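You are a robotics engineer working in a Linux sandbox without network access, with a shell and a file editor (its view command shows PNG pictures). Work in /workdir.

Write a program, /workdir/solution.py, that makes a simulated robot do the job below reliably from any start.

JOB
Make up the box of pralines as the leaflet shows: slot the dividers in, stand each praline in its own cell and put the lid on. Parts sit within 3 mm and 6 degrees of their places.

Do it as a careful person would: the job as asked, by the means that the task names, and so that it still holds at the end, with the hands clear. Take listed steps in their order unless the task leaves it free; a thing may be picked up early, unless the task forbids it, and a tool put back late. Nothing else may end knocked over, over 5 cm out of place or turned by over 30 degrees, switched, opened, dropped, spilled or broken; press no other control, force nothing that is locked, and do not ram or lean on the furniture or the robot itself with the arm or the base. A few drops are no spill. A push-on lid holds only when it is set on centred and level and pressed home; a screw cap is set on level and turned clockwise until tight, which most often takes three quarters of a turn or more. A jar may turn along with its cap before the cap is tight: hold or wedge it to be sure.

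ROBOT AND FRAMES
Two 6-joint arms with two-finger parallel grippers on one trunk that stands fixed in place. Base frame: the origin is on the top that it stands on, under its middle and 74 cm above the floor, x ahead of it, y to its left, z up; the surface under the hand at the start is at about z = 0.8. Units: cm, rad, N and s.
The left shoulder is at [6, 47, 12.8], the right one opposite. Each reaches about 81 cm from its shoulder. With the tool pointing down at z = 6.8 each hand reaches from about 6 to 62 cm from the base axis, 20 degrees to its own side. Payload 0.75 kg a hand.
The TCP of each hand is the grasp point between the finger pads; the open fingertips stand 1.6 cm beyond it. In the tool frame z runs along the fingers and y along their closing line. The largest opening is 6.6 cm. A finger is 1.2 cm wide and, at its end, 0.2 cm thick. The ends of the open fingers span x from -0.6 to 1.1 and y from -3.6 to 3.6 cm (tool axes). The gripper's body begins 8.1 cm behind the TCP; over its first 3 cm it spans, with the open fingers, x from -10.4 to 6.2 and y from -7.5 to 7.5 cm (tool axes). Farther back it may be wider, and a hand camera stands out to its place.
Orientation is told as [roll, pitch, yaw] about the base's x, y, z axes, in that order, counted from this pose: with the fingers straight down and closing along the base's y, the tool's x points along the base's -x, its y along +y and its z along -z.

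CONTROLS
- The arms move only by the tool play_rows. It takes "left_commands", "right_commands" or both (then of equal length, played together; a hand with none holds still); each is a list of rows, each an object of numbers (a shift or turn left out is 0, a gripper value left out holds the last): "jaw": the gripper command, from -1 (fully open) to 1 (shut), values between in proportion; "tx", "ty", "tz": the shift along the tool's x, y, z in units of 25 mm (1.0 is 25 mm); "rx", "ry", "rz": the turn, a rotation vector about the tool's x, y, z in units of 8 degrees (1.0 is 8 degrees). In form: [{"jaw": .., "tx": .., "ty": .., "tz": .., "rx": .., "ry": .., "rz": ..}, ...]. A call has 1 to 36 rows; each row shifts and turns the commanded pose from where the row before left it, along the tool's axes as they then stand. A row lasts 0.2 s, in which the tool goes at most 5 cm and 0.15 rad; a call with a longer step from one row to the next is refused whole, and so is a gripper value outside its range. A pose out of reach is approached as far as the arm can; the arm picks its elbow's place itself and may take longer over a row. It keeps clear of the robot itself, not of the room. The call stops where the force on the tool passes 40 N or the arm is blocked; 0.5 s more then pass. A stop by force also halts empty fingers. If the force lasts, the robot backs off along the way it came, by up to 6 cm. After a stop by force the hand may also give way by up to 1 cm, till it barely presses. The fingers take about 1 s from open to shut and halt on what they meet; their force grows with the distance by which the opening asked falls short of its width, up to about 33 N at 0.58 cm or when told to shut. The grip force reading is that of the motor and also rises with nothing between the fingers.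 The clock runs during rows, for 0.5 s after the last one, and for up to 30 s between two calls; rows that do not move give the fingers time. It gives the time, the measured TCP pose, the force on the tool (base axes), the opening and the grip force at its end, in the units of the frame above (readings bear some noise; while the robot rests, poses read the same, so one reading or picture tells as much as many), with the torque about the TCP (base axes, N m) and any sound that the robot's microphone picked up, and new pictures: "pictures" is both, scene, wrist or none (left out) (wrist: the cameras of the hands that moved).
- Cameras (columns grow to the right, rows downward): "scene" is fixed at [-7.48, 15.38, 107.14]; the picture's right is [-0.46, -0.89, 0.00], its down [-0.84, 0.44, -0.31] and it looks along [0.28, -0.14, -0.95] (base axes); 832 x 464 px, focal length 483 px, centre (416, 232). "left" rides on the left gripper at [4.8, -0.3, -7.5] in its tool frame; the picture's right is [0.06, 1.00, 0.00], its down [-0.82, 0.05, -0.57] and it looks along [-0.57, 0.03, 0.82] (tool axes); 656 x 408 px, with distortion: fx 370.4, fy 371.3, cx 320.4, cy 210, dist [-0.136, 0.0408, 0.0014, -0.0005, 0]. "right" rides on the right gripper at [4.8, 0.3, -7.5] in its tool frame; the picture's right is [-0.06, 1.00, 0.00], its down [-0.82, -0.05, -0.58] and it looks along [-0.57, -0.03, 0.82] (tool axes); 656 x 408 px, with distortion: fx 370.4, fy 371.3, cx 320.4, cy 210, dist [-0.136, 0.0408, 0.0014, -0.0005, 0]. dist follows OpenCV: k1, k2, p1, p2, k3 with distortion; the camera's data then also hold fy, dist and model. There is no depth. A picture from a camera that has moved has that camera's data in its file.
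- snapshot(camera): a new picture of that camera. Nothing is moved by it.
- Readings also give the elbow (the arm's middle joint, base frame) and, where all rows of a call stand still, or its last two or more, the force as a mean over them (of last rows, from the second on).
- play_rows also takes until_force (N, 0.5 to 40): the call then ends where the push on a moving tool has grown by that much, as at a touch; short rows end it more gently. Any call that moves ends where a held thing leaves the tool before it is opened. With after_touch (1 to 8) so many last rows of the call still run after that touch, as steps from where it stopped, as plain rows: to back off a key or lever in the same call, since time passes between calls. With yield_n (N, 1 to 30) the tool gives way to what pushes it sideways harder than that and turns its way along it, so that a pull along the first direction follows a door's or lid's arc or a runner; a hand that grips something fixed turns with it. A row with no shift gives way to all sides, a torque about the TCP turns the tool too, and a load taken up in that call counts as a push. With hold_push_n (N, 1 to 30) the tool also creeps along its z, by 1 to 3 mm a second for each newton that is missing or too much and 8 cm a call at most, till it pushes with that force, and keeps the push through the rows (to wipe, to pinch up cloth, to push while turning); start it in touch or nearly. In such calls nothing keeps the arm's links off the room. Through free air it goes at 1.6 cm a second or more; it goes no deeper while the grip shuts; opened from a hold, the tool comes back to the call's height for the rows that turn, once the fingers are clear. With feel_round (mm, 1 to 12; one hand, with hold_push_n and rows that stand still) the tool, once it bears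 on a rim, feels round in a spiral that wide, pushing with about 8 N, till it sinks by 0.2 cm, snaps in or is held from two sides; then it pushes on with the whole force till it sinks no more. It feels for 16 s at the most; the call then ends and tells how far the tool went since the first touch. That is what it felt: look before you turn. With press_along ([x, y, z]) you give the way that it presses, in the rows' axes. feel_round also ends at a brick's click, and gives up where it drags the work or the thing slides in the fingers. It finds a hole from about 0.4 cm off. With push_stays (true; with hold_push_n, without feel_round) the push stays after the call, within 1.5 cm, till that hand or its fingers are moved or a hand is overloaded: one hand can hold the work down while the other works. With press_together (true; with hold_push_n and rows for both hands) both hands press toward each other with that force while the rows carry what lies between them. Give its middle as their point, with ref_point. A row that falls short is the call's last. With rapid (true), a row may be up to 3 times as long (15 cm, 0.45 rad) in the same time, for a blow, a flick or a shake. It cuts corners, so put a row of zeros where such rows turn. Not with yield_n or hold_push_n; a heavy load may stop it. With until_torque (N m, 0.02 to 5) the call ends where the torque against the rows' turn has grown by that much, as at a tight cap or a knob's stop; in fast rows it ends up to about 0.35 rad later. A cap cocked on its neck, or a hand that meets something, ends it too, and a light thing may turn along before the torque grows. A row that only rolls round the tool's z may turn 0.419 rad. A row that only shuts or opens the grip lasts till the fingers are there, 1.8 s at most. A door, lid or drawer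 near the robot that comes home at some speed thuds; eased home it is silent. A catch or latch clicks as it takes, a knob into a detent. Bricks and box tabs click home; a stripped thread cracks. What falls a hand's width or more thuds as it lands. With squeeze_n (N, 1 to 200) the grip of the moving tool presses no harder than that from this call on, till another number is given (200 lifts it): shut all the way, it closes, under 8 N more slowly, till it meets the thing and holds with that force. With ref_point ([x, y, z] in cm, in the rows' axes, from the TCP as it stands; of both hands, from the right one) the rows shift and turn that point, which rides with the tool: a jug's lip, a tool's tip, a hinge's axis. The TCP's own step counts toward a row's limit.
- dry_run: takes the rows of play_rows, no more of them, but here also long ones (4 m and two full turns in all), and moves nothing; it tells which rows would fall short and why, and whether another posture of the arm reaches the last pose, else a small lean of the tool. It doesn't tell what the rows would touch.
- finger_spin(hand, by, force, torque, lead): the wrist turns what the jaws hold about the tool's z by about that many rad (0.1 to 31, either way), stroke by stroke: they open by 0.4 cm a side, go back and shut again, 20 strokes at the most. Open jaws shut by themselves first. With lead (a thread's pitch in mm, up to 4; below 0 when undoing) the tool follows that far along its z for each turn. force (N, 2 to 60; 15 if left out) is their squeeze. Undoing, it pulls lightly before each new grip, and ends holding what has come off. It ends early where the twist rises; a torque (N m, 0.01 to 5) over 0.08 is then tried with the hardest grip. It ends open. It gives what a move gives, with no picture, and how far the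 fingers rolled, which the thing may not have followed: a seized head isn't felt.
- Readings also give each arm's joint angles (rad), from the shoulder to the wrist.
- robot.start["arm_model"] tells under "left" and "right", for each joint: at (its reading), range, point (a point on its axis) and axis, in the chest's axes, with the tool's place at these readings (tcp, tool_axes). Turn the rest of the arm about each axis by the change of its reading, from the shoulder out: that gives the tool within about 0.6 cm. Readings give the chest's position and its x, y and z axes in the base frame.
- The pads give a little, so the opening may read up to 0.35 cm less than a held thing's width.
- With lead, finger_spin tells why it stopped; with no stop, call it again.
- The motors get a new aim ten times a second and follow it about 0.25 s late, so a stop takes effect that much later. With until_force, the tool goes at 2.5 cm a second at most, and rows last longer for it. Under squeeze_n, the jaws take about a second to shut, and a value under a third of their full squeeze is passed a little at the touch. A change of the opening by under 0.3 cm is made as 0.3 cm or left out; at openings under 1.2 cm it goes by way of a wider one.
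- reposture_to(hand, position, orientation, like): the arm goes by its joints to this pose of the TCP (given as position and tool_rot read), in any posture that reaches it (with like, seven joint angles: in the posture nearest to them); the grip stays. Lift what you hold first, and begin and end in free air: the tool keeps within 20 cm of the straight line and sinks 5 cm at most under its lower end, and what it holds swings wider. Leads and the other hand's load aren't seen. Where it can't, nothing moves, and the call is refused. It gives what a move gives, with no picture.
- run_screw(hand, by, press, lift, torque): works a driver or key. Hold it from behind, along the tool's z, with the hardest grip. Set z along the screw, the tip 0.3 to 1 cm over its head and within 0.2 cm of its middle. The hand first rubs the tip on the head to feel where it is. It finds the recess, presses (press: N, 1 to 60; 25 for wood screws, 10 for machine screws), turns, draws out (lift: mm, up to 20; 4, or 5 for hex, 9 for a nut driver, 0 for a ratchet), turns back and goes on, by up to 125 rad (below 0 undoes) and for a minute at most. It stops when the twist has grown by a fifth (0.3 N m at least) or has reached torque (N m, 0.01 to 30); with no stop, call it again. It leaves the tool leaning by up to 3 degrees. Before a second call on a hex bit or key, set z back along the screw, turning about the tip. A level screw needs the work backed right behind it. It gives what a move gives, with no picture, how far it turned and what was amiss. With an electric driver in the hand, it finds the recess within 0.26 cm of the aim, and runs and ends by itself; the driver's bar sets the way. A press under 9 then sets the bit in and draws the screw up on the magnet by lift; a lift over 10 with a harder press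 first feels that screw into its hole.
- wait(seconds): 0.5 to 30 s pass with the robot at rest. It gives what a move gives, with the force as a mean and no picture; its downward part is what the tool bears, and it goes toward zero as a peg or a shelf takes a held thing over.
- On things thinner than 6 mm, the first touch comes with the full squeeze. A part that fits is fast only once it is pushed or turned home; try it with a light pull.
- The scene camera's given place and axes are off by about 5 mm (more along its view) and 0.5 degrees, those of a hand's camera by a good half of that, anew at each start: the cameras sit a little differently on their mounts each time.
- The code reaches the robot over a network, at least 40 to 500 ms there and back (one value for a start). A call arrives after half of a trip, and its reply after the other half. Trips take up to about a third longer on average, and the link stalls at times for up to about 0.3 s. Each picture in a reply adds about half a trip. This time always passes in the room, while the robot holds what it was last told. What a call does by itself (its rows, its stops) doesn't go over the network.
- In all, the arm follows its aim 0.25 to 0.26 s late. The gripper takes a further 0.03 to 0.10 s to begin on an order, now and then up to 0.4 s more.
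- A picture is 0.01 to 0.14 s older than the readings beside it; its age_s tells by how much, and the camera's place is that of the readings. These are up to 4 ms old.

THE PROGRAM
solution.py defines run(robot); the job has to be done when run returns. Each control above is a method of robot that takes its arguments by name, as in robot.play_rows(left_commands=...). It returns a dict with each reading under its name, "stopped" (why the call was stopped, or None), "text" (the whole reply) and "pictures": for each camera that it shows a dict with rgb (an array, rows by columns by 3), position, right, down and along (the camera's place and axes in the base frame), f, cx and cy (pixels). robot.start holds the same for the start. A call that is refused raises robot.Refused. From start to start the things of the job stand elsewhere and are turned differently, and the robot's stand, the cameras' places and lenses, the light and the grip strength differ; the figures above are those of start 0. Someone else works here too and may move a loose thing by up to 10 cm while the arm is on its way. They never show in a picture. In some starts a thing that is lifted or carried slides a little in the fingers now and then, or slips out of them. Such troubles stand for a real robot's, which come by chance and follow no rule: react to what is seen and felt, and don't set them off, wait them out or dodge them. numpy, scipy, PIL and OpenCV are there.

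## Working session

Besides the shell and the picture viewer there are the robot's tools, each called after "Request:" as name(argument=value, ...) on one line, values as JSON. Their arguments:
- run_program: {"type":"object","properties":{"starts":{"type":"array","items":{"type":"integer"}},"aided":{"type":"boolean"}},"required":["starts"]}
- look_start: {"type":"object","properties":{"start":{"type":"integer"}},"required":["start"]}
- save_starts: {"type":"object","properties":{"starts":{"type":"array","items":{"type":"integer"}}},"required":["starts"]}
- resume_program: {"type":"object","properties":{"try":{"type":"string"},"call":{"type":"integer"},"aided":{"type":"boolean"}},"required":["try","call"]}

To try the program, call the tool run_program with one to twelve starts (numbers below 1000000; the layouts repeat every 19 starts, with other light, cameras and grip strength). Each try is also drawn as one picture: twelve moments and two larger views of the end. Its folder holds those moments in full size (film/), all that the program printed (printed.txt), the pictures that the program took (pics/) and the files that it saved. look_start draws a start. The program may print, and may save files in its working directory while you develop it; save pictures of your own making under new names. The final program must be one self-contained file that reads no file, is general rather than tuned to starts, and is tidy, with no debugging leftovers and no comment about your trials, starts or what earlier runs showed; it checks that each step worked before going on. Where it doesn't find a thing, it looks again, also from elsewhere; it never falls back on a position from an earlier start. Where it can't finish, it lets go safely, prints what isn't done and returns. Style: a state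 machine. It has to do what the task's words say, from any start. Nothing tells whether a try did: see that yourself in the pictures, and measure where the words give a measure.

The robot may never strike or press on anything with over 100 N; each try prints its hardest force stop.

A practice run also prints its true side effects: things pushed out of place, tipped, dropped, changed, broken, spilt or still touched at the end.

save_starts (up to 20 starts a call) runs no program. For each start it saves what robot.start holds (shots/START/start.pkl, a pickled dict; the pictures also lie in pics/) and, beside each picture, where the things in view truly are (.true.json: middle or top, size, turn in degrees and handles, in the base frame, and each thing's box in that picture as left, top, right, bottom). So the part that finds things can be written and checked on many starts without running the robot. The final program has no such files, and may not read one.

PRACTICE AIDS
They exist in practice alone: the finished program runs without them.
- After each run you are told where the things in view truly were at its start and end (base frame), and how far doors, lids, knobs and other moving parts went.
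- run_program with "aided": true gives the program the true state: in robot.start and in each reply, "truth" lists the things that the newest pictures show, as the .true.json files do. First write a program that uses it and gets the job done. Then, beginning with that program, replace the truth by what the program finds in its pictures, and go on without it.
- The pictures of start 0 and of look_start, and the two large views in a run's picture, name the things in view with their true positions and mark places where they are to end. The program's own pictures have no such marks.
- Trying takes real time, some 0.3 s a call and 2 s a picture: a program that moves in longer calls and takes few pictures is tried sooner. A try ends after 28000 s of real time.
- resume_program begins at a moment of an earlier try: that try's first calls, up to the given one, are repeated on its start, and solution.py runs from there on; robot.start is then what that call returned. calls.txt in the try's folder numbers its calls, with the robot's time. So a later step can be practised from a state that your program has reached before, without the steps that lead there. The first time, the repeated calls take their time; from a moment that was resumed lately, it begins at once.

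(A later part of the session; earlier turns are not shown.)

Request:
run_program(starts=[125,132,117,120], aided=true)

```text
start 125: the program ran to its end; ended at 1466 s after 539 calls; force stops 0; side effects: none; picture: runs/021_start125/film.png
truly, at the start (base frame, cm): long divider middle [20.9, 36.0, 1.7], turned -90.0 degrees; long divider middle [23.7, 36.0, 1.7], turned -90.0 degrees; short divider middle [26.5, 36.0, 1.7], turned -90.0 degrees; short divider middle [29.3, 36.0, 1.7], turned -90.0 degrees; short divider middle [32.1, 36.0, 1.7], turned -90.0 degrees; dark praline middle [43.1, 6.2, 1.2], turned -36.0 degrees; dark praline middle [29.1, -10.0, 2.6], turned -3.0 degrees; dark praline middle [30.2, -23.2, 2.6], turned 36.0 degrees; cherry praline middle [49.7, 3.9, 1.3], turned 18.0 degrees; cherry praline middle [31.5, -36.2, 1.3], turned -45.0 degrees; cherry praline middle [47.0, -21.4, 1.4], turned -18.0 degrees; cherry praline middle [45.9, -32.3, 1.3], turned -178.0 degrees; pistachio praline middle [42.1, 21.9, 1.2], turned -12.0 degrees; pistachio praline middle [37.9, -2.4, 1.2], turned 14.0 degrees; layered praline middle [47.1, -11.3, 1.2], turned -17.0 degrees; layered praline middle [15.3, -29.1, 1.2], turned -14.0 degrees
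truly, at the end (base frame, cm): long divider middle [32.9, 10.0, 2.1], turned -90.0 degrees; long divider middle [29.0, 10.0, 2.1], turned -90.0 degrees; short divider middle [31.0, 6.0, 2.1], turned 0.0 degrees; short divider middle [31.0, 10.0, 2.1], turned 0.0 degrees; short divider middle [31.0, 14.0, 2.1], turned 0.0 degrees; dark praline middle [43.1, 6.2, 1.2], turned -36.0 degrees; dark praline middle [29.1, -10.0, 2.6], turned -3.0 degrees; dark praline middle [13.9, -23.1, 1.2], turned -167.0 degrees; dark praline middle [30.2, -23.2, 2.6], turned 36.0 degrees; cherry praline middle [31.0, 16.1, 2.5], turned -10.0 degrees; cherry praline middle [31.1, 3.9, 2.5], turned -30.0 degrees; cherry praline middle [35.1, 16.1, 2.7], turned 13.0 degrees; cherry praline middle [26.9, 3.8, 2.7], turned -166.0 degrees; pistachio praline middle [42.1, 21.9, 1.2], turned -12.0 degrees; pistachio praline middle [37.9, -2.4, 1.2], turned 14.0 degrees; layered praline middle [47.1, -11.3, 1.2], turned -17.0 degrees

start 132: the program ran to its end; ended at 2176 s after 779 calls; force stops 0; side effects: none; picture: runs/021_start132/film.png
truly, at the start (base frame, cm): long divider middle [20.9, 36.0, 1.7], turned -90.0 degrees; long divider middle [23.7, 36.0, 1.7], turned -90.0 degrees; short divider middle [26.5, 36.0, 1.7], turned -90.0 degrees; short divider middle [29.3, 36.0, 1.7], turned -90.0 degrees; short divider middle [32.1, 36.0, 1.7], turned -90.0 degrees; dark praline middle [44.5, -15.1, 1.2], turned 1.0 degrees; dark praline middle [19.3, -22.3, 1.2], turned 80.0 degrees; dark praline middle [47.5, -15.6, 1.2], turned -23.0 degrees; dark praline middle [42.8, -0.9, 1.2], turned 5.0 degrees; cherry praline middle [47.2, -25.0, 1.3],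 turned -51.0 degrees; cherry praline middle [44.3, -34.7, 1.3], turned 86.0 degrees; cherry praline middle [17.0, -4.4, 1.3], turned 168.0 degrees; cherry praline middle [19.7, 4.5, 1.3], turned -172.0 degrees; pistachio praline middle [17.5, 18.2, 1.2], turned 170.0 degrees; pistachio praline middle [15.1, -31.2, 1.2], turned 154.0 degrees; layered praline middle [29.9, -24.7, 2.6], turned 162.0 degrees
truly, at the end (base frame, cm): long divider middle [33.1, 10.0, 2.1], turned -90.0 degrees; long divider middle [29.1, 9.9, 2.1], turned -90.0 degrees; short divider middle [31.1, 5.9, 2.1], turned 0.0 degrees; short divider middle [31.0, 9.9, 2.1], turned 0.0 degrees; short divider middle [31.0, 14.0, 2.1], turned 0.0 degrees; dark praline middle [44.5, -15.1, 1.2], turned 1.0 degrees; dark praline middle [19.3, -22.3, 1.2], turned 80.0 degrees; dark praline middle [47.5, -15.6, 1.2], turned -23.0 degrees; dark praline middle [42.8, -0.9, 1.2], turned 5.0 degrees; cherry praline middle [47.2, -25.0, 1.3], turned -51.0 degrees; cherry praline middle [44.3, -34.7, 1.3], turned 86.0 degrees; cherry praline middle [8.8, 12.0, 1.3], turned -122.0 degrees; cherry praline middle [19.7, 4.5, 1.3], turned -172.0 degrees; pistachio praline middle [17.5, 18.2, 1.2], turned 170.0 degrees; pistachio praline middle [15.1, -31.2, 1.2], turned 154.0 degrees; layered praline middle [29.9, -24.7, 2.6], turned 162.0 degrees

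start 117: the program ran to its end; ended at 1162 s after 475 calls; force stops 0; side effects: none; picture: runs/021_start117/film.png
truly, at the start (base frame, cm): long divider middle [20.9, 36.0, 1.7], turned -90.0 degrees; long divider middle [23.7, 36.0, 1.7], turned -90.0 degrees; short divider middle [26.5, 36.0, 1.7], turned -90.0 degrees; short divider middle [29.3, 36.0, 1.7], turned -90.0 degrees; short divider middle [32.1, 36.0, 1.7], turned -90.0 degrees; dark praline middle [18.4, -32.8, 1.2], turned 53.0 degrees; dark praline middle [25.8, -16.4, 2.6], turned 127.0 degrees; dark praline middle [12.0, -15.6, 1.2], turned 64.0 degrees; dark praline middle [49.0, -9.1, 1.2], turned 111.0 degrees; cherry praline middle [47.6, -2.4, 1.3], turned 109.0 degrees; cherry praline middle [32.1, -3.9, 1.3], turned -52.0 degrees; cherry praline middle [42.5, -7.6, 1.5], turned -132.0 degrees; cherry praline middle [31.0, -26.0, 2.7], turned -56.0 degrees; pistachio praline middle [41.6, 14.6, 1.2], turned -95.0 degrees; pistachio praline middle [18.5, -27.1, 1.2], turned -56.0 degrees; layered praline middle [18.9, 2.7, 1.2], turned -28.0 degrees
truly, at the end (base frame, cm): long divider middle [33.0, 10.0, 2.1], turned -90.0 degrees; long divider middle [29.0, 9.9, 2.1], turned -90.0 degrees; short divider middle [31.0, 5.9, 2.1], turned 0.0 degrees; short divider middle [31.0, 10.0, 2.1], turned 0.0 degrees; short divider middle [31.0, 14.0, 2.1], turned 0.0 degrees; dark praline middle [18.4, -32.8, 1.2], turned 53.0 degrees; dark praline middle [25.8, -16.4, 2.6], turned 127.0 degrees; dark praline middle [12.0, -15.6, 1.2], turned 64.0 degrees; dark praline middle [49.0, -9.1, 1.2], turned 111.0 degrees; cherry praline middle [31.1, 3.9, 2.5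], turned 113.0 degrees; cherry praline middle [30.9, 16.0, 2.5], turned -28.0 degrees; cherry praline middle [34.9, 16.1, 2.5], turned -120.0 degrees; cherry praline middle [26.8, 3.9, 2.8], turned -46.0 degrees; pistachio praline middle [41.6, 14.6, 1.2], turned -95.0 degrees; pistachio praline middle [18.5, -27.1, 1.2], turned -56.0 degrees; layered praline middle [18.9, 2.7, 1.2], turned -28.0 degrees

start 120: the program ran to its end; ended at 1142 s after 488 calls; force stops 0; side effects: none; picture: runs/021_start120/film.png
truly, at the start (base frame, cm): long divider middle [10.9, 26.0, 1.7], turned -90.0 degrees; long divider middle [13.7, 26.0, 1.7], turned -90.0 degrees; short divider middle [16.5, 26.0, 1.7], turned -90.0 degrees; short divider middle [19.3, 26.0, 1.7], turned -90.0 degrees; short divider middle [22.1, 26.0, 1.7], turned -90.0 degrees; dark praline middle [35.9, 2.3, 1.2], turned -173.0 degrees; dark praline middle [2.4, -22.4, 1.2], turned 40.0 degrees; dark praline middle [7.4, -10.9, 1.2], turned -153.0 degrees; dark praline middle [17.4, -15.1, 1.4], turned 0.0 degrees; cherry praline middle [24.3, -47.8, 1.3], turned 55.0 degrees; cherry praline middle [32.4, -40.7, 1.3], turned -16.0 degrees; cherry praline middle [39.3, -21.3, 1.3], turned 105.0 degrees; cherry praline middle [25.4, -28.9, 2.7], turned 44.0 degrees; pistachio praline middle [30.3, -13.8, 1.2], turned 119.0 degrees; pistachio praline middle [33.3, -25.8, 1.4], turned 90.0 degrees; layered praline middle [17.9, -31.1, 2.6], turned 165.0 degrees
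truly, at the end (base frame, cm): long divider middle [23.0, 0.1, 2.1], turned -90.0 degrees; long divider middle [19.1, 0.1, 2.1], turned -90.0 degrees; short divider middle [21.0, -4.0, 2.1], turned 0.0 degrees; short divider middle [21.1, 0.1, 2.1], turned 0.0 degrees; short divider middle [21.0, 4.1, 2.1], turned 0.0 degrees; dark praline middle [35.9, 2.3, 1.2], turned -173.0 degrees; dark praline middle [2.4, -22.4, 1.2], turned 40.0 degrees; dark praline middle [7.4, -10.9, 1.2], turned -153.0 degrees; dark praline middle [17.4, -15.1, 1.4], turned 0.0 degrees; cherry praline middle [17.0, -6.0, 2.5], turned 101.0 degrees; cherry praline middle [21.0, 6.0, 2.5], turned 21.0 degrees; cherry praline middle [25.1, 6.1, 2.5], turned 138.0 degrees; cherry praline middle [21.2, -6.1, 2.7], turned 30.0 degrees; pistachio praline middle [30.3, -13.8, 1.2], turned 119.0 degrees; pistachio praline middle [33.3, -25.8, 1.4], turned 90.0 degrees; layered praline middle [17.9, -31.1, 2.6], turned 165.0 degrees
```

```bash
cd /workdir && ls && ls runs | tail -8 && wc -l src/*.py
```

```text
build.py
close.pkl
exp
exp1.py
exp2.py
exp3.py
exp4.py
exp5.py
o1
o2
o3
o4
pics
runs
shots
solution.py
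src
src_019
start0
t1.py
t10.py
t11.py
t12.py
t13.py
t14.py
t15.py
t16.py
t17.py
t18.py
t19.py
t2.py
t20.py
t21.py
t22.py
t23.py
t24.py
t25.py
t26.py
t27.py
t28.py
t29.py
t3.py
t30.py
t31.py
t32.py
t33.py
t34.py
t35.py
t36.py
t37.py
t38.py
t39.py
t4.py
t40.py
t41.py
t5.py
t50.py
t51.py
t52.py
t6.py
t7.py
t8.py
t9.py
tools
v
020_start96
020_start97
020_start98
020_start99
021_start117
021_start120
021_start125
021_start132
   101 src/10_geometry.py
    46 src/15_debug.py
   199 src/20_picture.py
   215 src/30_shapes.py
   237 src/35_pralines.py
   251 src/40_arm.py
    45 src/50_calibration.py
   145 src/60_room.py
   136 src/70_planning.py
   545 src/90_job.py
  1920 total
```

```bash
cd /workdir && cat src/35_pralines.py
```

```text
# ---------------------------------------------------------------- pralines

SLAB = 1.4  # the height of the marble slab
UPRIGHT = 0.12  # the largest tilt that counts as standing


class Body:
    """A convex body from a profile of (radius, height, whether that ring shows as a line), its origin half way up.

    lines are further edges that show from above. Steps in tone under faint count for little.
    """

    def __init__(self, sides, profile, faint, lines=()):
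        radii, heights, marked = np.array(profile, float).T
        self.radius, self.height, self.faint = radii.max(), heights.max(), faint
        angles = 2 * np.pi * (np.arange(sides) + 0.5) / sides
        ring = np.c_[np.cos(angles), np.sin(angles), np.zeros(sides)] / np.cos(np.pi / sides)
        corners = radii[:, None, None] * ring + (heights - self.height / 2)[:, None, None] * UP
        around, upward = np.roll(corners, -1, 1) - corners, np.diff(corners, axis=0)
        walls = unit(np.cross(around[:-1], upward))
        faces = np.concatenate([np.tile(-UP, (1, sides, 1)), walls, np.tile(UP, (1, sides, 1))])
        edges = [(corners[i, j], around[i, j], faces[i, j], faces[i + 1, j], marked[i]) for i, j in np.ndindex(around.shape[:2])]
        edges += [(corners[i, j], upward[i, j], walls[i, j], walls[i, j - 1], 0) for i, j in np.ndindex(upward.shape[:2])]
        edges += [(start, end - start, UP, UP, 1) for start, end in np.array(lines)]
        pieces = []
        for start, along, *rest in edges:
            count = max(1, round(np.linalg.norm(along) / 0.25))
            pieces += [(start + along * (k + 0.5) / count, along / count, *rest) for k in range(count)]
        self.points, self.steps, self.one_face, self.other_face, self.marked = map(np.array, zip(*pieces))
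        self.corners = corners.reshape(-1, 3)

    def rest_height(self, pose):
        """How high the middle is over the lowest point."""
        return -(self.corners @ pose[2, :3]).min()

    def width(self, pose, direction):
        return np.ptp(self.corners @ (direction @ pose[:3, :3]))

    def visible(self, poses, eye):
        """For many poses: the indices of the pose and of each piece of edge that shows from a place."""
        eyes = np.einsum("nij,ni->nj", poses[:, :3, :3], eye - poses[:, :3, 3])
        one, other = (eyes @ face.T > (face * self.points).sum(1) for face in (self.one_face, self.other_face))
        return np.nonzero((one != other) | (one & (self.marked > 0)))


@dataclass(eq=False)
class Kind:
    """A kind of loose thing. It stands out by contrast or more in the blend mix of log red, green and blue,
    and colours bounds its log ratios of red to green and of green to blue."""
    name: str
    body: Body
    grip_height: float
    mix: tuple
    contrast: float
    colours: tuple
    least_merit: float = 3.0
    squeeze: float = 2.5

    @property
    def seat_height(self):
        """How high its middle is when it is in its place."""
        return FLOOR + self.body.height / 2 + LID_HEIGHT * (self is LID)

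    def has_colour(self, logs):
        ratios, (low, high) = -np.diff(logs, axis=-1), np.transpose(self.colours)
        return ((ratios > low) & (ratios < high)).all(-1)


DARK = Kind("dark praline", Body(32, [(1.39, 0, 1), (1.38, 1.25, 0), (1.18, 1.79, 0), (0.92, 2.09, 1), (0.73, 2.18, 1),
                                      (0.46, 2.27, 0)], 0.3), 1.05, (1, -1.7, 0), 0.3, ((0.08, 0.95), (-0.25, 0.7)))
CHERRY = Kind("cherry praline", Body(32, [(1.0, 0, 1), (1.35, 0.63, 0), (1.38, 1.35, 0), (0.98, 2.1, 0), (0.25, 2.46, 0)], 0.7),
              1.1, (1, -1, 0), 0.6, ((1.1, 4), (-0.6, 0.4)), 1.3)
PISTACHIO = Kind("pistachio praline", Body(32, [(1.17, 0, 1), (1.38, 0.27, 0), (1.38, 1.96, 1), (1.09, 2.25, 1)], 0.2),
                 1.4, (-1, 2, -1), 0.2, ((-0.4, 0), (0.5, 1.6)))
LAYERED = Kind("layered praline", Body(4, [(1.17, 0, 1), (1.17, 0.85, 1), (1.17, 1.43, 1), (1.17, 2.28, 1)], 0.25),
               1.3, (0.3, 1, -1.02), 0.05, ((0, 0.3), (0.13, 0.52)))
PRALINES = [DARK, CHERRY, PISTACHIO, LAYERED]  # in the leaflet's order
ROUND = PRALINES[:3]
PATTERN = {(PITCH * (1 - row), PITCH * (1.5 - column)): kind
           for row, kinds in enumerate([(CHERRY, LAYERED, PISTACHIO, DARK),
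                                        (CHERRY, DARK, DARK, CHERRY),
                                        (DARK, PISTACHIO, LAYERED, CHERRY)]) for column, kind in enumerate(kinds)}

ON_TOP = (0, 0)  # the cell of the lid
LID_HEIGHT = 3.15
LID_OUTLINE = np.concatenate([lattice((9.3, 3.1), (7.3, 3.65), (0, 1)) - depth * UP for depth in (1.1, 1.1 + LID_HEIGHT)])
RIBBON = [[(2.2 * end, side, -1.135), (9 * end, side, -1.135)] for end in (1, -1) for side in (0.39, -0.39)]
RIBBON += [[(9 * end, -0.39, -1.135), (9 * end, 0.39, -1.135)] for end in (1, -1)]
LID = Kind("lid", Body(24, [(1.08, 0, 0), (1.52, 0.72, 0), (1.58, 1.3, 0), (1.43, 1.75, 0), (1.02, 2.27, 0)], 0.5, RIBBON),
           0.55, (0.5, 0.5, -1), 0.25, ((0.05, 0.7), (0.55, 2)), 4.0, 9.0)


@dataclass(eq=False)
class Thing:
    """A praline, or the lid by its bow, with the pose of its middle and how sure the sighting is."""
    kind: Kind
    pose: np.ndarray
    merit: float = 0.0
    ray: tuple = (0, 0, -1)

    @property
    def place(self):
        return self.pose[:3, 3]

    def on_ray(self, height):
        """The place at a height on the ray along which it was seen."""
        return self.place + np.array(self.ray) * (height - self.place[2]) / min(self.ray[2], -0.2)


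def spot_blobs(picture, kinds, height):
    """The things that show as blobs of about 3 cm in their kind's colour, as if they were at a height."""
    rgb, seen = picture.from_above(height)
    logs = np.log(rgb + 4)
    middles = cv2.GaussianBlur(logs, (0, 0), 0.45 / MAP_STEP)
    seen = cv2.erode(seen.astype(np.uint8), np.ones((3, 3), np.uint8)) > 0
    ring = [np.round(2.4 / MAP_STEP * np.array([np.cos(a), np.sin(a)])).astype(int) for a in np.arange(10) * np.pi / 5]
    blobs = []
    for kind in kinds:
        outer = np.where(seen, middles @ np.float32(kind.mix), 99)
        inner = np.where(seen, cv2.GaussianBlur(logs @ np.float32(kind.mix), (0, 0), 0.75 / MAP_STEP), np.float32(-99))
        for peak in np.argwhere((inner == cv2.dilate(inner, np.ones((9, 9), np.uint8))) & seen & kind.has_colour(middles)):
            around = np.sort(outer[tuple(np.clip(peak + ring, 0, np.array(seen.shape) - 1).T)])
            strength = (inner[tuple(peak)] - around[-4]) / kind.contrast
            if strength > 1:
                place = MAP[tuple(peak)] + height * UP
                blobs.append(Thing(kind, shift(*place), strength, unit(place - picture.pose[:3, 3])))
    return blobs


def colour_steps(picture, pixels, normals, reach, faint):
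    """The offset of the nearest clear step in colour along each normal, and how clear it is (0 to 1)."""
    steps = np.arange(-reach - 2, reach + 2.1, dtype=np.float32)
    where = pixels.astype(np.float32)[:, None] + steps[:, None] * normals.astype(np.float32)[:, None]
    profile = np.concatenate([cv2.remap(picture.tones, part, None, cv2.INTER_LINEAR, borderMode=cv2.BORDER_REPLICATE)
                              for part in np.array_split(where, len(where) // 30000 + 1)])
    change = profile[:, 2:] - profile[:, :-2]
    rise = np.sqrt(np.einsum("nsc,nsc->ns", change, change))
    before, peak, after = rise[:, :-2], rise[:, 1:-1], rise[:, 2:]
    clarity = (peak >= after) * (peak > before) * np.maximum(peak - 0.35 * faint, 0) / (peak + 0.7 * faint)
    best = np.arange(len(pixels)), (clarity * np.exp(-0.5 * (steps[2:-2] / reach) ** 2)).argmax(1)
    vertex = 0.5 * (before[best] - after[best]) / np.minimum(before[best] - 2 * peak[best] + after[best], -1e-6)
    return steps[2:-2][best[1]] + np.clip(vertex, -0.5, 0.5), clarity[best]


def shows_over_walls(picture, places):
    """Whether places are not hidden by the walls of the cells."""
    if picture.box is None:
        return True
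    points, eye = (apply(invert(picture.box), part) for part in (places, picture.pose[:3, 3]))
    to_rim = (eye - points) * (RIM - points[:, 2:]) / (eye[2] - points[:, 2:])
    in_cell = wrap(points[:, :2] - [0, PITCH / 2], PITCH) + to_rim[:, :2]
    return (points[:, 2] > RIM) | (np.abs(points[:, :2]) > (6, 8)).any(1) | (np.abs(in_cell) < PITCH / 2 - 0.2).all(1)


def by_trial(trials, parts):
    """Rows of values sorted into one line for each trial, filled up with zeros."""
    tables = []
    for trial, part in zip(trials, parts):
        column = np.arange(len(trial)) - np.searchsorted(trial, trial)
        tables.append(np.zeros((trial[-1] + 1, column.max() + 1) + part.shape[1:]))
        tables[-1][trial, column] = part
    return np.concatenate(tables, 1)


def fit_body(pictures, body, poses, leeway, reaches=(8, 8, 6, 4, 3, 2)):
    """Fit many trial poses at once, each within a leeway along and about the base's axes; give poses and scores."""
    poses, count = np.array(poses), len(pictures)
    prior = np.diag(np.r_[leeway, np.full(3 * count, 0.07)] ** -2)
    moved = np.zeros((len(poses), len(prior)))
    for reach in reaches:
        trials, views = [], []
        for k, picture in enumerate(pictures):
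            camera, own = picture.pose, slice(6 + 3 * k, 9 + 3 * k)
            trial, piece = body.visible(poses, camera[:3, 3])
            arms, steps = (np.einsum("nij,nj->ni", poses[trial, :3, :3], part[piece]) for part in (body.points, body.steps))
            rays = arms + poses[trial, :3, 3] + moved[trial, own] - camera[:3, 3]
            seen = rays @ camera[:3, :3]
            pixels, normals = picture.edge_normals(seen, steps @ camera[:3, :3])
            across = np.cross(unit(rays), steps)
            jacobian = np.zeros((len(trial), len(prior)))
            jacobian[:, :3] = jacobian[:, own] = unit(across) * picture.focal[0] / seen[:, 2:]
            jacobian[:, 3:6] = np.cross(arms, jacobian[:, :3])
            length = np.linalg.norm(across, axis=1) * sample(picture.clear, pixels)
            length *= shows_over_walls(picture, arms + poses[trial, :3, 3])
            trials.append(trial)
            views.append((jacobian, length, *colour_steps(picture, pixels, normals, reach, body.faint)))
        jacobian, length, misses, clarity = (by_trial(trials, parts) for parts in zip(*views))
        left = misses
        for _ in range(2):
            weighted = (jacobian * (4 * length * clarity / (1 + (left / (0.35 * reach)) ** 2))[..., None]).swapaxes(1, 2)
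            change = np.linalg.solve(weighted @ jacobian + prior, weighted @ misses[..., None] - (moved @ prior)[..., None])
            left = misses - (jacobian @ change)[..., 0]
        moved += change[..., 0]
        poses[:, :3, :3] = Rotation.from_rotvec(change[:, 3:6, 0]).as_matrix() @ poses[:, :3, :3]
        poses[:, :3, 3] += change[:, :3, 0]
    return poses, (length * (clarity * np.exp(-0.5 * (left / 0.9) ** 2) - 0.3)).sum(1) / count


def tilt_of(pose):
    return np.arccos(np.clip(pose[..., 2, 2], -1, 1))


def attitudes(kind, rough=False):
    """Turns that cover the ways in which a kind may lie."""
    if kind is LID:
        turns = [(yaw, tilt) for tilt in (0, 0.15, -0.15) for yaw in np.arange(36) * np.pi / 36][:36 if rough else None:1 + rough]
    elif kind in ROUND:
        turns = [(2.4 * k, np.arccos(1 - k / 60)) for k in range(0, 121, 12 if rough else 1)]
    else:
        turns = [(yaw, tilt) for tilt in (0, np.pi / 2) for yaw in np.arange(0, np.pi / 2 + tilt, np.pi / 22)][::1 + rough]
    return np.array([turn(z=yaw) @ turn(y=tilt) for yaw, tilt in turns])


def stood_up(pose):
    return shift(*pose[:3, 3]) @ turn(z=bearing(pose[:3, 1]) - np.pi / 2)


def search_body(pictures, kind, places):
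    """The thing of a kind that lies near one of some places; in doubt it stands upright."""
    body, turns, rough, leeway = kind.body, attitudes(kind), attitudes(kind, True), (1, 1, 0.25, 0.06, 0.06, 0.1)
    starts = [shift(*(place + offset)) @ rough for place in places for offset in lattice((0.45, 0.45), (0.45, 0.45), (0, 1))]
    poses, scores = fit_body(pictures, body, np.concatenate(starts), leeway)
    poses = np.r_[poses[np.argsort(-scores)[:10]], shift(*poses[scores.argmax(), :3, 3]) @ turns]
    poses, scores = fit_body(pictures, body, poses, leeway)
    best = poses[np.argsort(-scores)[:5]]
    upright, free = (refine_body(pictures, kind, group, (1, 1, 0.2, lean, lean, 0.1))
                     for group, lean in (([stood_up(pose) for pose in best], 0.002), (best, 0.06)))
    STATE["rival"] = upright.merit, free.merit, np.degrees(tilt_of(free.pose))  #D
    tilted = tilt_of(free.pose) > (0.07 if kind is LID else UPRIGHT)
    return free if tilted and free.merit > 1.08 * upright.merit + 0.3 else upright


def refine_body(pictures, kind, poses, leeway, span=0.15):
    """The best fit from a few poses, each tried with shifts of up to span along the axes in which it is free."""
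    shifts = [shift(*offset) for offset in lattice(*((span * (free > 0.2), 0.15) for free in leeway[:3]))]
    poses, scores = fit_body(pictures, kind.body, [step @ pose for pose in poses for step in shifts], leeway, (6, 5, 4, 3, 2))
    return Thing(kind, poses[scores.argmax()], scores.max())
```

```bash
cd /workdir && sed -n 1,290p src/90_job.py
```

```text
# ---------------------------------------------------------------- the job

PATIENCE = 24  # so many setbacks without progress end the job
SURE = 1000  # the merit of a thing whose place is known
SURVEY = {"left": [(14, 14, 0.3), (36, 4, 0.5), (46, 20, 0.3), (44, 38, 0), (22, 30, 0.3)],
          "right": [(14, -10, -0.3), (36, -6, -0.5), (46, -20, -0.3), (44, -42, 0), (28, -44, 0), (22, -26, -0.3)]}


class Job:
    def __init__(self, robot):
        self.robot = robot
        self.left, self.right = self.arms = [Arm(robot, "left"), Arm(robot, "right")]
        self.calibration = Calibration(self.arms)
        self.slotted, self.filled, self.unchecked, self.askew, self.things = [], [], [], [], []
        self.box_checked, self.lid_fell, self.lid_on = True, False, False
        self.surveys = self.setbacks = self.centrings = 0
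        self.room = self.pictures = self.thing = self.plan = self.grip = self.lid_home = None

    def progress(self):
        return len(self.slotted) + len(self.filled) - len(self.unchecked)

    # ---- looking

    def park(self, arm):
        arm.travel(tool_at((33, 42 * arm.side, 26), 0, 0.1), 18)

    def employ(self, arm):
        """Have the other hand out of the way."""
        other = self.right if arm is self.left else self.left
        if distance(other.pose[:3, 3], (33, 42 * other.side)) > 3 or other.pose[2, 3] < 20:
            self.park(other)

    def overview(self):
        """Pictures from the scene camera and from both hands, wherever they are."""
        scene = Picture(self.robot.snapshot(camera="scene")["pictures"]["scene"])
        record(scene)  #D
        return [scene] + [arm.look() for arm in self.arms]

    def sight(self, arm, name, shape, view, span=1.0):
        """Look at a fixed thing from a viewpoint and, if it is there, calibrate by it."""
        arm.travel(arm.viewpoint(self.calibration.pose_of(name)[:3, 3] + 2 * UP, *view), 8)
        picture = arm.look()
        pose = invert(picture.pose) @ self.calibration.pose_of(name)
        fit = shape.search(picture, pose, span)
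        note(name, arm.name, picture.index, fit.share, fit.agreeing, mm(difference(picture.pose @ fit.pose, self.calibration.pose_of(name))))  #D
        if fit.share > 0.75 and fit.agreeing > 60:
            self.calibration.add(name, picture, fit)
            return True
        return False

    def locate(self, picture, name, shape):
        """The pose of a fixed thing as a hand sees it from where it is now."""
        expected = self.calibration.pose_of(name)
        fit = shape.fit(picture, invert(picture.pose) @ expected, (0.15, 0.006), (6, 4, 3, 2))
        note("  locate", name, picture.index, fit.share, fit.agreeing, mm(difference(picture.arm.pose, picture.pose @ fit.pose @ invert(expected) @ picture.arm.pose))[:3])  #D
        return picture.pose @ fit.pose if fit.agreeing > 25 else expected

    # ---- states

    def set_up_cameras(self):
        for arm in self.arms:
            self.park(arm)
            wide = arm.look()
            arm.open_to(1.4)
            arm.mount = fit_mount([wide, arm.look()], arm.mount)
            arm.open_to(WIDEST)
        return self.find_box

    def find_box(self):
        self.pictures = self.overview()
        patches = sorted((patch for p in self.pictures for patch in blue_patches(p)), key=lambda patch: -patch[3])
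        for patch in patches[:4]:
            self.calibration.places["box"] = np.array(patch[:3])
            if self.sight(self.right, "box", BoxShape(), (32, 0, -0.1), 3.5):
                return self.calibrate
        raise Setback("the box was not found")

    def calibrate(self):
        for arm in (self.right, self.left):
            seen = arm is self.right or self.sight(arm, "box", BoxShape(), (32, 0, -0.1), 3.5)
            for view in ((27, -0.6, 0), (25, 0.7, 0), (24, 0, 0.3)):
                seen += self.sight(arm, "box", BoxShape(), view, (3.5, 2, 1, 1)[seen])
            if seen < 3:
                raise Setback(f"the {arm.name} hand does not see the box well")
            if arm is self.right:
                self.park(arm)
        return self.survey

    def survey(self):
        """Look over the whole table with both hands."""
        STATE["tag"] = "survey"  #D
        self.pictures, swing = [], 0.4 * np.sin(2.2 * self.surveys)
        self.surveys += 1
        for arm in (self.left, self.right):
            self.employ(arm)
            for x, y, twist in SURVEY[arm.name]:
                arm.travel(arm.viewpoint(np.array([x, y, 0.0]), 35, twist + swing, -0.25), 18)
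                self.pictures.append(arm.look())
        self.park(self.right)
        self.room = self.left.room = self.right.room = Room(self.pictures, self.calibration.pose_of("box"))
        self.things = self.room.spot(self.pictures)
        note("things", [(t.kind.name[:2], round(float(t.merit)), t.place[:2].round()) for t in self.things])  #D
        return self.find_rack if len(self.slotted) < len(DIVIDERS) else self.choose

    def find_rack(self):
        box, shape = self.calibration.places["box"], RackShape(DIVIDERS)
        patches = [patch for p in self.pictures for patch in wooden_patches(p) if distance(patch, box) > 15]
        for patch in sorted(patches, key=lambda patch: distance(patch, box))[:4]:
            self.calibration.places["rack"] = np.r_[patch[:2], box[2]]
            if self.sight(self.left, "rack", shape, (28, 0, -0.1), 3) and self.sight(self.left, "rack", shape, (22, -0.9, 0)):
                return self.post_watch
        raise Setback("the rack was not found")

    def divider_grip(self, divider):
        """The tool's pose in the divider's frame: as upright as the arm's reach allows."""
        slot = shift(z=4) @ self.calibration.pose_of("box") @ divider.in_box
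        pinch = shift(0, -1.0 if divider.long else 0, DIVIDER_HEIGHT - 0.95)
        grips = [pinch @ tool_at((0, 0, 0), -np.pi / 2, lean) @ shift(-0.22, 0, -1.55) for lean in np.radians([0, 8, 16, 24, 30])]
        return next((grip for grip in grips if self.left.chain.reaches(slot @ grip, 2.5)), grips[-1])

    def post_watch(self):
        """Set the right hand where it sees the face of the next dividers and is out of the left one's way."""
        box, long = self.calibration.pose_of("box"), DIVIDERS[len(self.slotted)].long
        work = [shift(z=rise) @ box @ d.in_box @ self.divider_grip(d) for d in DIVIDERS if d.long == long for rise in (0, d.show_height + 1)]
        twist = self.calibration.places["box"][2] + (0.7 if long else 1.5) - bearing(box[:3, 3] - self.right.chain.shoulder)
        views = [self.right.viewpoint(box[:3, 3] + 2.5 * UP, gap, twist, 0.25) for gap in range(28, 46)]
        view = next((view for view in views if min(gap_between_hands(view, pose) for pose in work) > 5), views[-1])
        note("watch gap", 28 + [v is view for v in views].index(True))  #D
        self.right.travel(view, 14)
        return self.take_divider

    def take_divider(self):
        divider, arm = DIVIDERS[len(self.slotted)], self.left
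        STATE["tag"] = f"div{len(self.slotted)}"  #D
        grip = self.divider_grip(divider)
        arm.open_to(1.8)
        arm.travel(shift(z=1.6) @ self.calibration.pose_of("rack") @ divider.in_rack @ grip, 8)
        slot = self.locate(arm.look(), "rack", RackShape(DIVIDERS[len(self.slotted):])) @ divider.in_rack
        arm.approach(slot @ grip, 0.12, 3, UP)
        arm.squeeze(200)
        note("  grip", arm.opening, arm.grip_force)  #D
        self.grip = to_pose(to_vector(invert(slot) @ arm.pose @ invert(grip)) * [0, 1, 1, 1, 0, 0]) @ grip
        arm.move(shift(z=3) @ arm.pose, speed=1)
        return self.slot_divider

    def watch_divider(self, divider, box, expected, spans=()):
        """Fit the divider as the right hand sees it, near an expected pose in the box."""
        picture, tool = self.right.look(), invert(box) @ self.left.pose
        seen = invert(picture.pose) @ self.locate(picture, "box", BoxShape(self.slotted))
        fit = fit_divider(picture, seen, self.slotted, divider, expected, tool, spans)
        LOG[-1]["extra"] = dict(box=seen, div=fit.pose, k=len(self.slotted), tool=tool)  #D
        note("  watch", fit.share, fit.agreeing, "slip", mm(to_vector(self.grip @ invert(tool) @ fit.pose))[1:4], "at", mm(to_vector(invert(divider.in_box) @ fit.pose)))  #D
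        return fit

    def slot_divider(self):
        """Lead the lower end of the tilted divider into its slot and against the wall, then level the divider down."""
        divider, arm = DIVIDERS[len(self.slotted)], self.left
        box, tilt = self.calibration.pose_of("box"), 0.5 / divider.half_length
        aside = min(0.07 + 0.01 * self.setbacks, 0.13) * np.sin(2.4 * self.setbacks)

        def tool_for(along, height, pitch, slot=divider.in_box):
            return box @ slot @ shift(aside, along, height) @ turn(x=pitch) @ self.grip

        def miss(goal):
            return difference(arm.pose, goal)[:3] @ (box @ divider.in_box)[:3, :3]

        arm.travel(tool_for(0.3, divider.show_height, tilt, (divider if divider.long else DIVIDERS[2]).in_box), min(9, arm.pose[2, 3] + 1))
        box = self.locate(arm.look(), "box", BoxShape(self.slotted))
        tool = invert(box) @ arm.pose
        held = self.watch_divider(divider, box, tool @ invert(self.grip), (0.6, 1.5))
        if held.share < 0.45 or held.agreeing < 25:
            raise Setback("the divider does not show in the fingers", self.take_divider if arm.opening < 0.04 else None)
        slip = to_vector(invert(held.pose) @ tool @ invert(self.grip)) * [0, 1, 1, 1, 0, 0]
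        self.grip = to_pose(slip * np.where(np.abs(slip) < [1, 0.15, 0.15, 0.008, 1, 1], 0.5, 1)) @ self.grip
        if not divider.long:
            arm.move(tool_for(0.3, 3.5, tilt))
            box = self.locate(arm.look(), "box", BoxShape(self.slotted))
        above, inside = tool_for(0.2, 2.75, tilt), tool_for(-0.2, 1.45, tilt)
        arm.approach(above, origin=unit(difference(above, inside)[:3]))
        arm.move(inside, speed=0.2, trust=0)
        note("  P2", 10 * miss(inside), arm.reply["left_wrist_force"])  #D
        aside -= 0.8 * miss(inside)[0]
        arm.move(tool_for(-0.22, 0.95, 0.8 * tilt), tool_for(-0.03, 0.45, 0), speed=0.2, trust=0)
        note("  P3", 10 * (miss(tool_for(-0.03, 0.45, 0)) + [aside, 0, 0]), arm.reply["left_wrist_force"])  #D
        if miss(tool_for(0, 0.45, 0))[2] < 0.35:
            arm.move(tool_for(0.03, -0.45, 0), speed=0.25, trust=0)
            arm.bear_down(14 if miss(tool_for(0, 0, 0))[2] > 0.1 else 9)
        note("  P4", mm(to_vector(invert(box @ divider.in_box) @ arm.pose @ invert(self.grip))), arm.reply["left_wrist_force"])  #D
        if miss(tool_for(0, 0, 0))[2] > 0.3 or not is_seated(divider, self.watch_divider(divider, box, divider.in_box)):
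            arm.move(tool_for(0, 3.3, 0), speed=0.6, trust=0)
            raise Setback("the divider did not go into its slots")
        arm.open_to(1.3)
        arm.move(shift(z=4) @ arm.pose, speed=1)
        self.slotted.append(divider)
        if len(self.slotted) == len(DIVIDERS):
            return self.choose
        return self.take_divider if DIVIDERS[len(self.slotted)].long == divider.long else self.post_watch

    # ---- pralines and lid

    def seat(self, cell):
        """The pose of what belongs in a cell, or of the lid."""
        if cell == ON_TOP:
            return self.room.box @ shift(z=LID.seat_height) @ turn(z=np.pi / 2)
        return self.room.box @ shift(*cell, PATTERN[cell].seat_height)

    def free_seats(self, kind):
        """Where a thing of a kind is wanted, by cell. A lid that has fallen is first laid flat where it came from."""
        if kind is LID:
            return {None: self.lid_home} if self.lid_fell else {ON_TOP: self.seat(ON_TOP)}
        return {cell: self.seat(cell) for cell in PATTERN if PATTERN[cell] is kind and cell not in self.filled}

    def seated(self):
        return [Thing(PATTERN[cell], self.seat(cell)) for cell in self.filled]

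    def fill(self, cell):
        self.filled.append(cell)
        self.unchecked.append(cell)
        self.box_checked &= len(self.filled) < len(PATTERN)

    def see_box(self, picture, *held):
        """The box as it shows in a picture, with all that is in it and with things held over it."""
        pralines = [apply(invert(self.room.box), thing.place) for thing in self.seated() + list(held)]
        return self.locate(picture, "box", BoxShape(self.slotted, pralines))

    def look_at(self, arm, place):
        """A picture of a place; at the box it is anchored to the box."""
        picture = arm.look()
        if self.room.at_box(place):
            picture.anchor(self.see_box(picture), self.room.box)
            LOG[-1]["anchor"] = picture.box, picture.correction  #D
        return picture

    def close_views(self, arm, place, back):
        """Three poses from which a hand sees a place, from as different sides as are handy."""
        outward = bearing(place - arm.chain.shoulder)
        views = [(tool_at(place, outward + twist, lean) @ shift(back - 5.5, 0, -back), 0.04 * twist ** 2 + 0.5 * lean ** 2)
                 for twist, lean in product(np.linspace(-1.6, 1.6, 9), (-0.2, 0, 0.2, 0.4, 0.55))]
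        views = [(pose, cost) for pose, cost in views if arm.chain.reaches(pose) and self.room.is_clear(pose)]
        if not views:
            return [arm.viewpoint(place, 2 * back + 12, twist, 0.1) for twist in (0, -0.7, 0.7)]
        rays, costs = unit(np.array([place - (pose @ arm.mount)[:3, 3] for pose, _ in views])), np.array([cost for _, cost in views])
        chosen = [costs.argmin()]
        while len(chosen) < 3:
            chosen.append((np.linalg.norm(rays[:, None] - rays[chosen], axis=2).min(1).clip(0, 0.45) - costs).argmax())
        return [views[k][0] for k in chosen]

    def study(self, place, back=7, arm=None):
        """Three pictures of a place from close by, with the hand last used unless the other is much nearer."""
        arm = arm or min(self.arms, key=lambda arm: distance(arm.chain.shoulder, place) - 20 * (arm is self.plan.arm))
        self.employ(arm)
        arm.open_to(WIDEST)
        pictures = []
        for view in self.close_views(arm, place, back):
            arm.travel(view, 8.5 + 3 * self.lid_fell)
            pictures.append(self.look_at(arm, place))
        return pictures

    def confirm(self, pictures, spotted):
        """The loose things that are truly where some were spotted."""
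        found = [search_body(pictures, thing.kind, self.room.guesses(thing)) for thing in distinct(spotted)]
        note("  confirm", pictures[0].index, [(t.kind.name[:2], round(float(t.merit), 1), t.place, round(np.degrees(tilt_of(t.pose)))) for t in found])  #D
        return [thing for thing in found if thing.merit > thing.kind.least_merit and thing.place[2] > 0.6
                and all(np.linalg.norm(thing.place - other.place) > 1.5 for other in self.seated())]

    def plan_move(self, arms):
        others = [other for other in self.things if distance(other.place, self.thing.place) > 2.2]
        planner = Planner(self.room, self.arms, self.thing, others)
        return best_plan(plan for arm in arms for plan in planner.plans(arm, self.free_seats(self.thing.kind)))

    def choose(self):
        """Check the box wherever there is doubt; else pick what to fetch next, in the leaflet's order."""
        if not self.lid_fell and (self.unchecked or not self.box_checked):
            return self.check_cell if self.unchecked else self.check_box
        kind = LID if self.lid_fell else next(kind for kind in PRALINES + [LID] if self.free_seats(kind))
        self.thing = max((thing for thing in self.things if thing.kind is kind), key=lambda thing: thing.merit, default=None)
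        if self.thing is None:
            raise Setback(f"no {kind.name} is in sight", self.survey)
        return self.inspect

    def inspect(self):
        """Look at the chosen thing from close by, and plan its move."""
        kind, place = self.thing.kind, self.thing.place
        STATE["tag"] = f"inspect {kind.name}"  #D
        self.things = [thing for thing in self.things if thing is not self.thing]
        rough = self.plan_move(self.arms)
        if rough is None:
            raise Setback(f"a {kind.name} is out of reach", self.choose)
        arm = rough.arm
        pictures = self.study(place, 12 if kind is LID else 7, arm)
```

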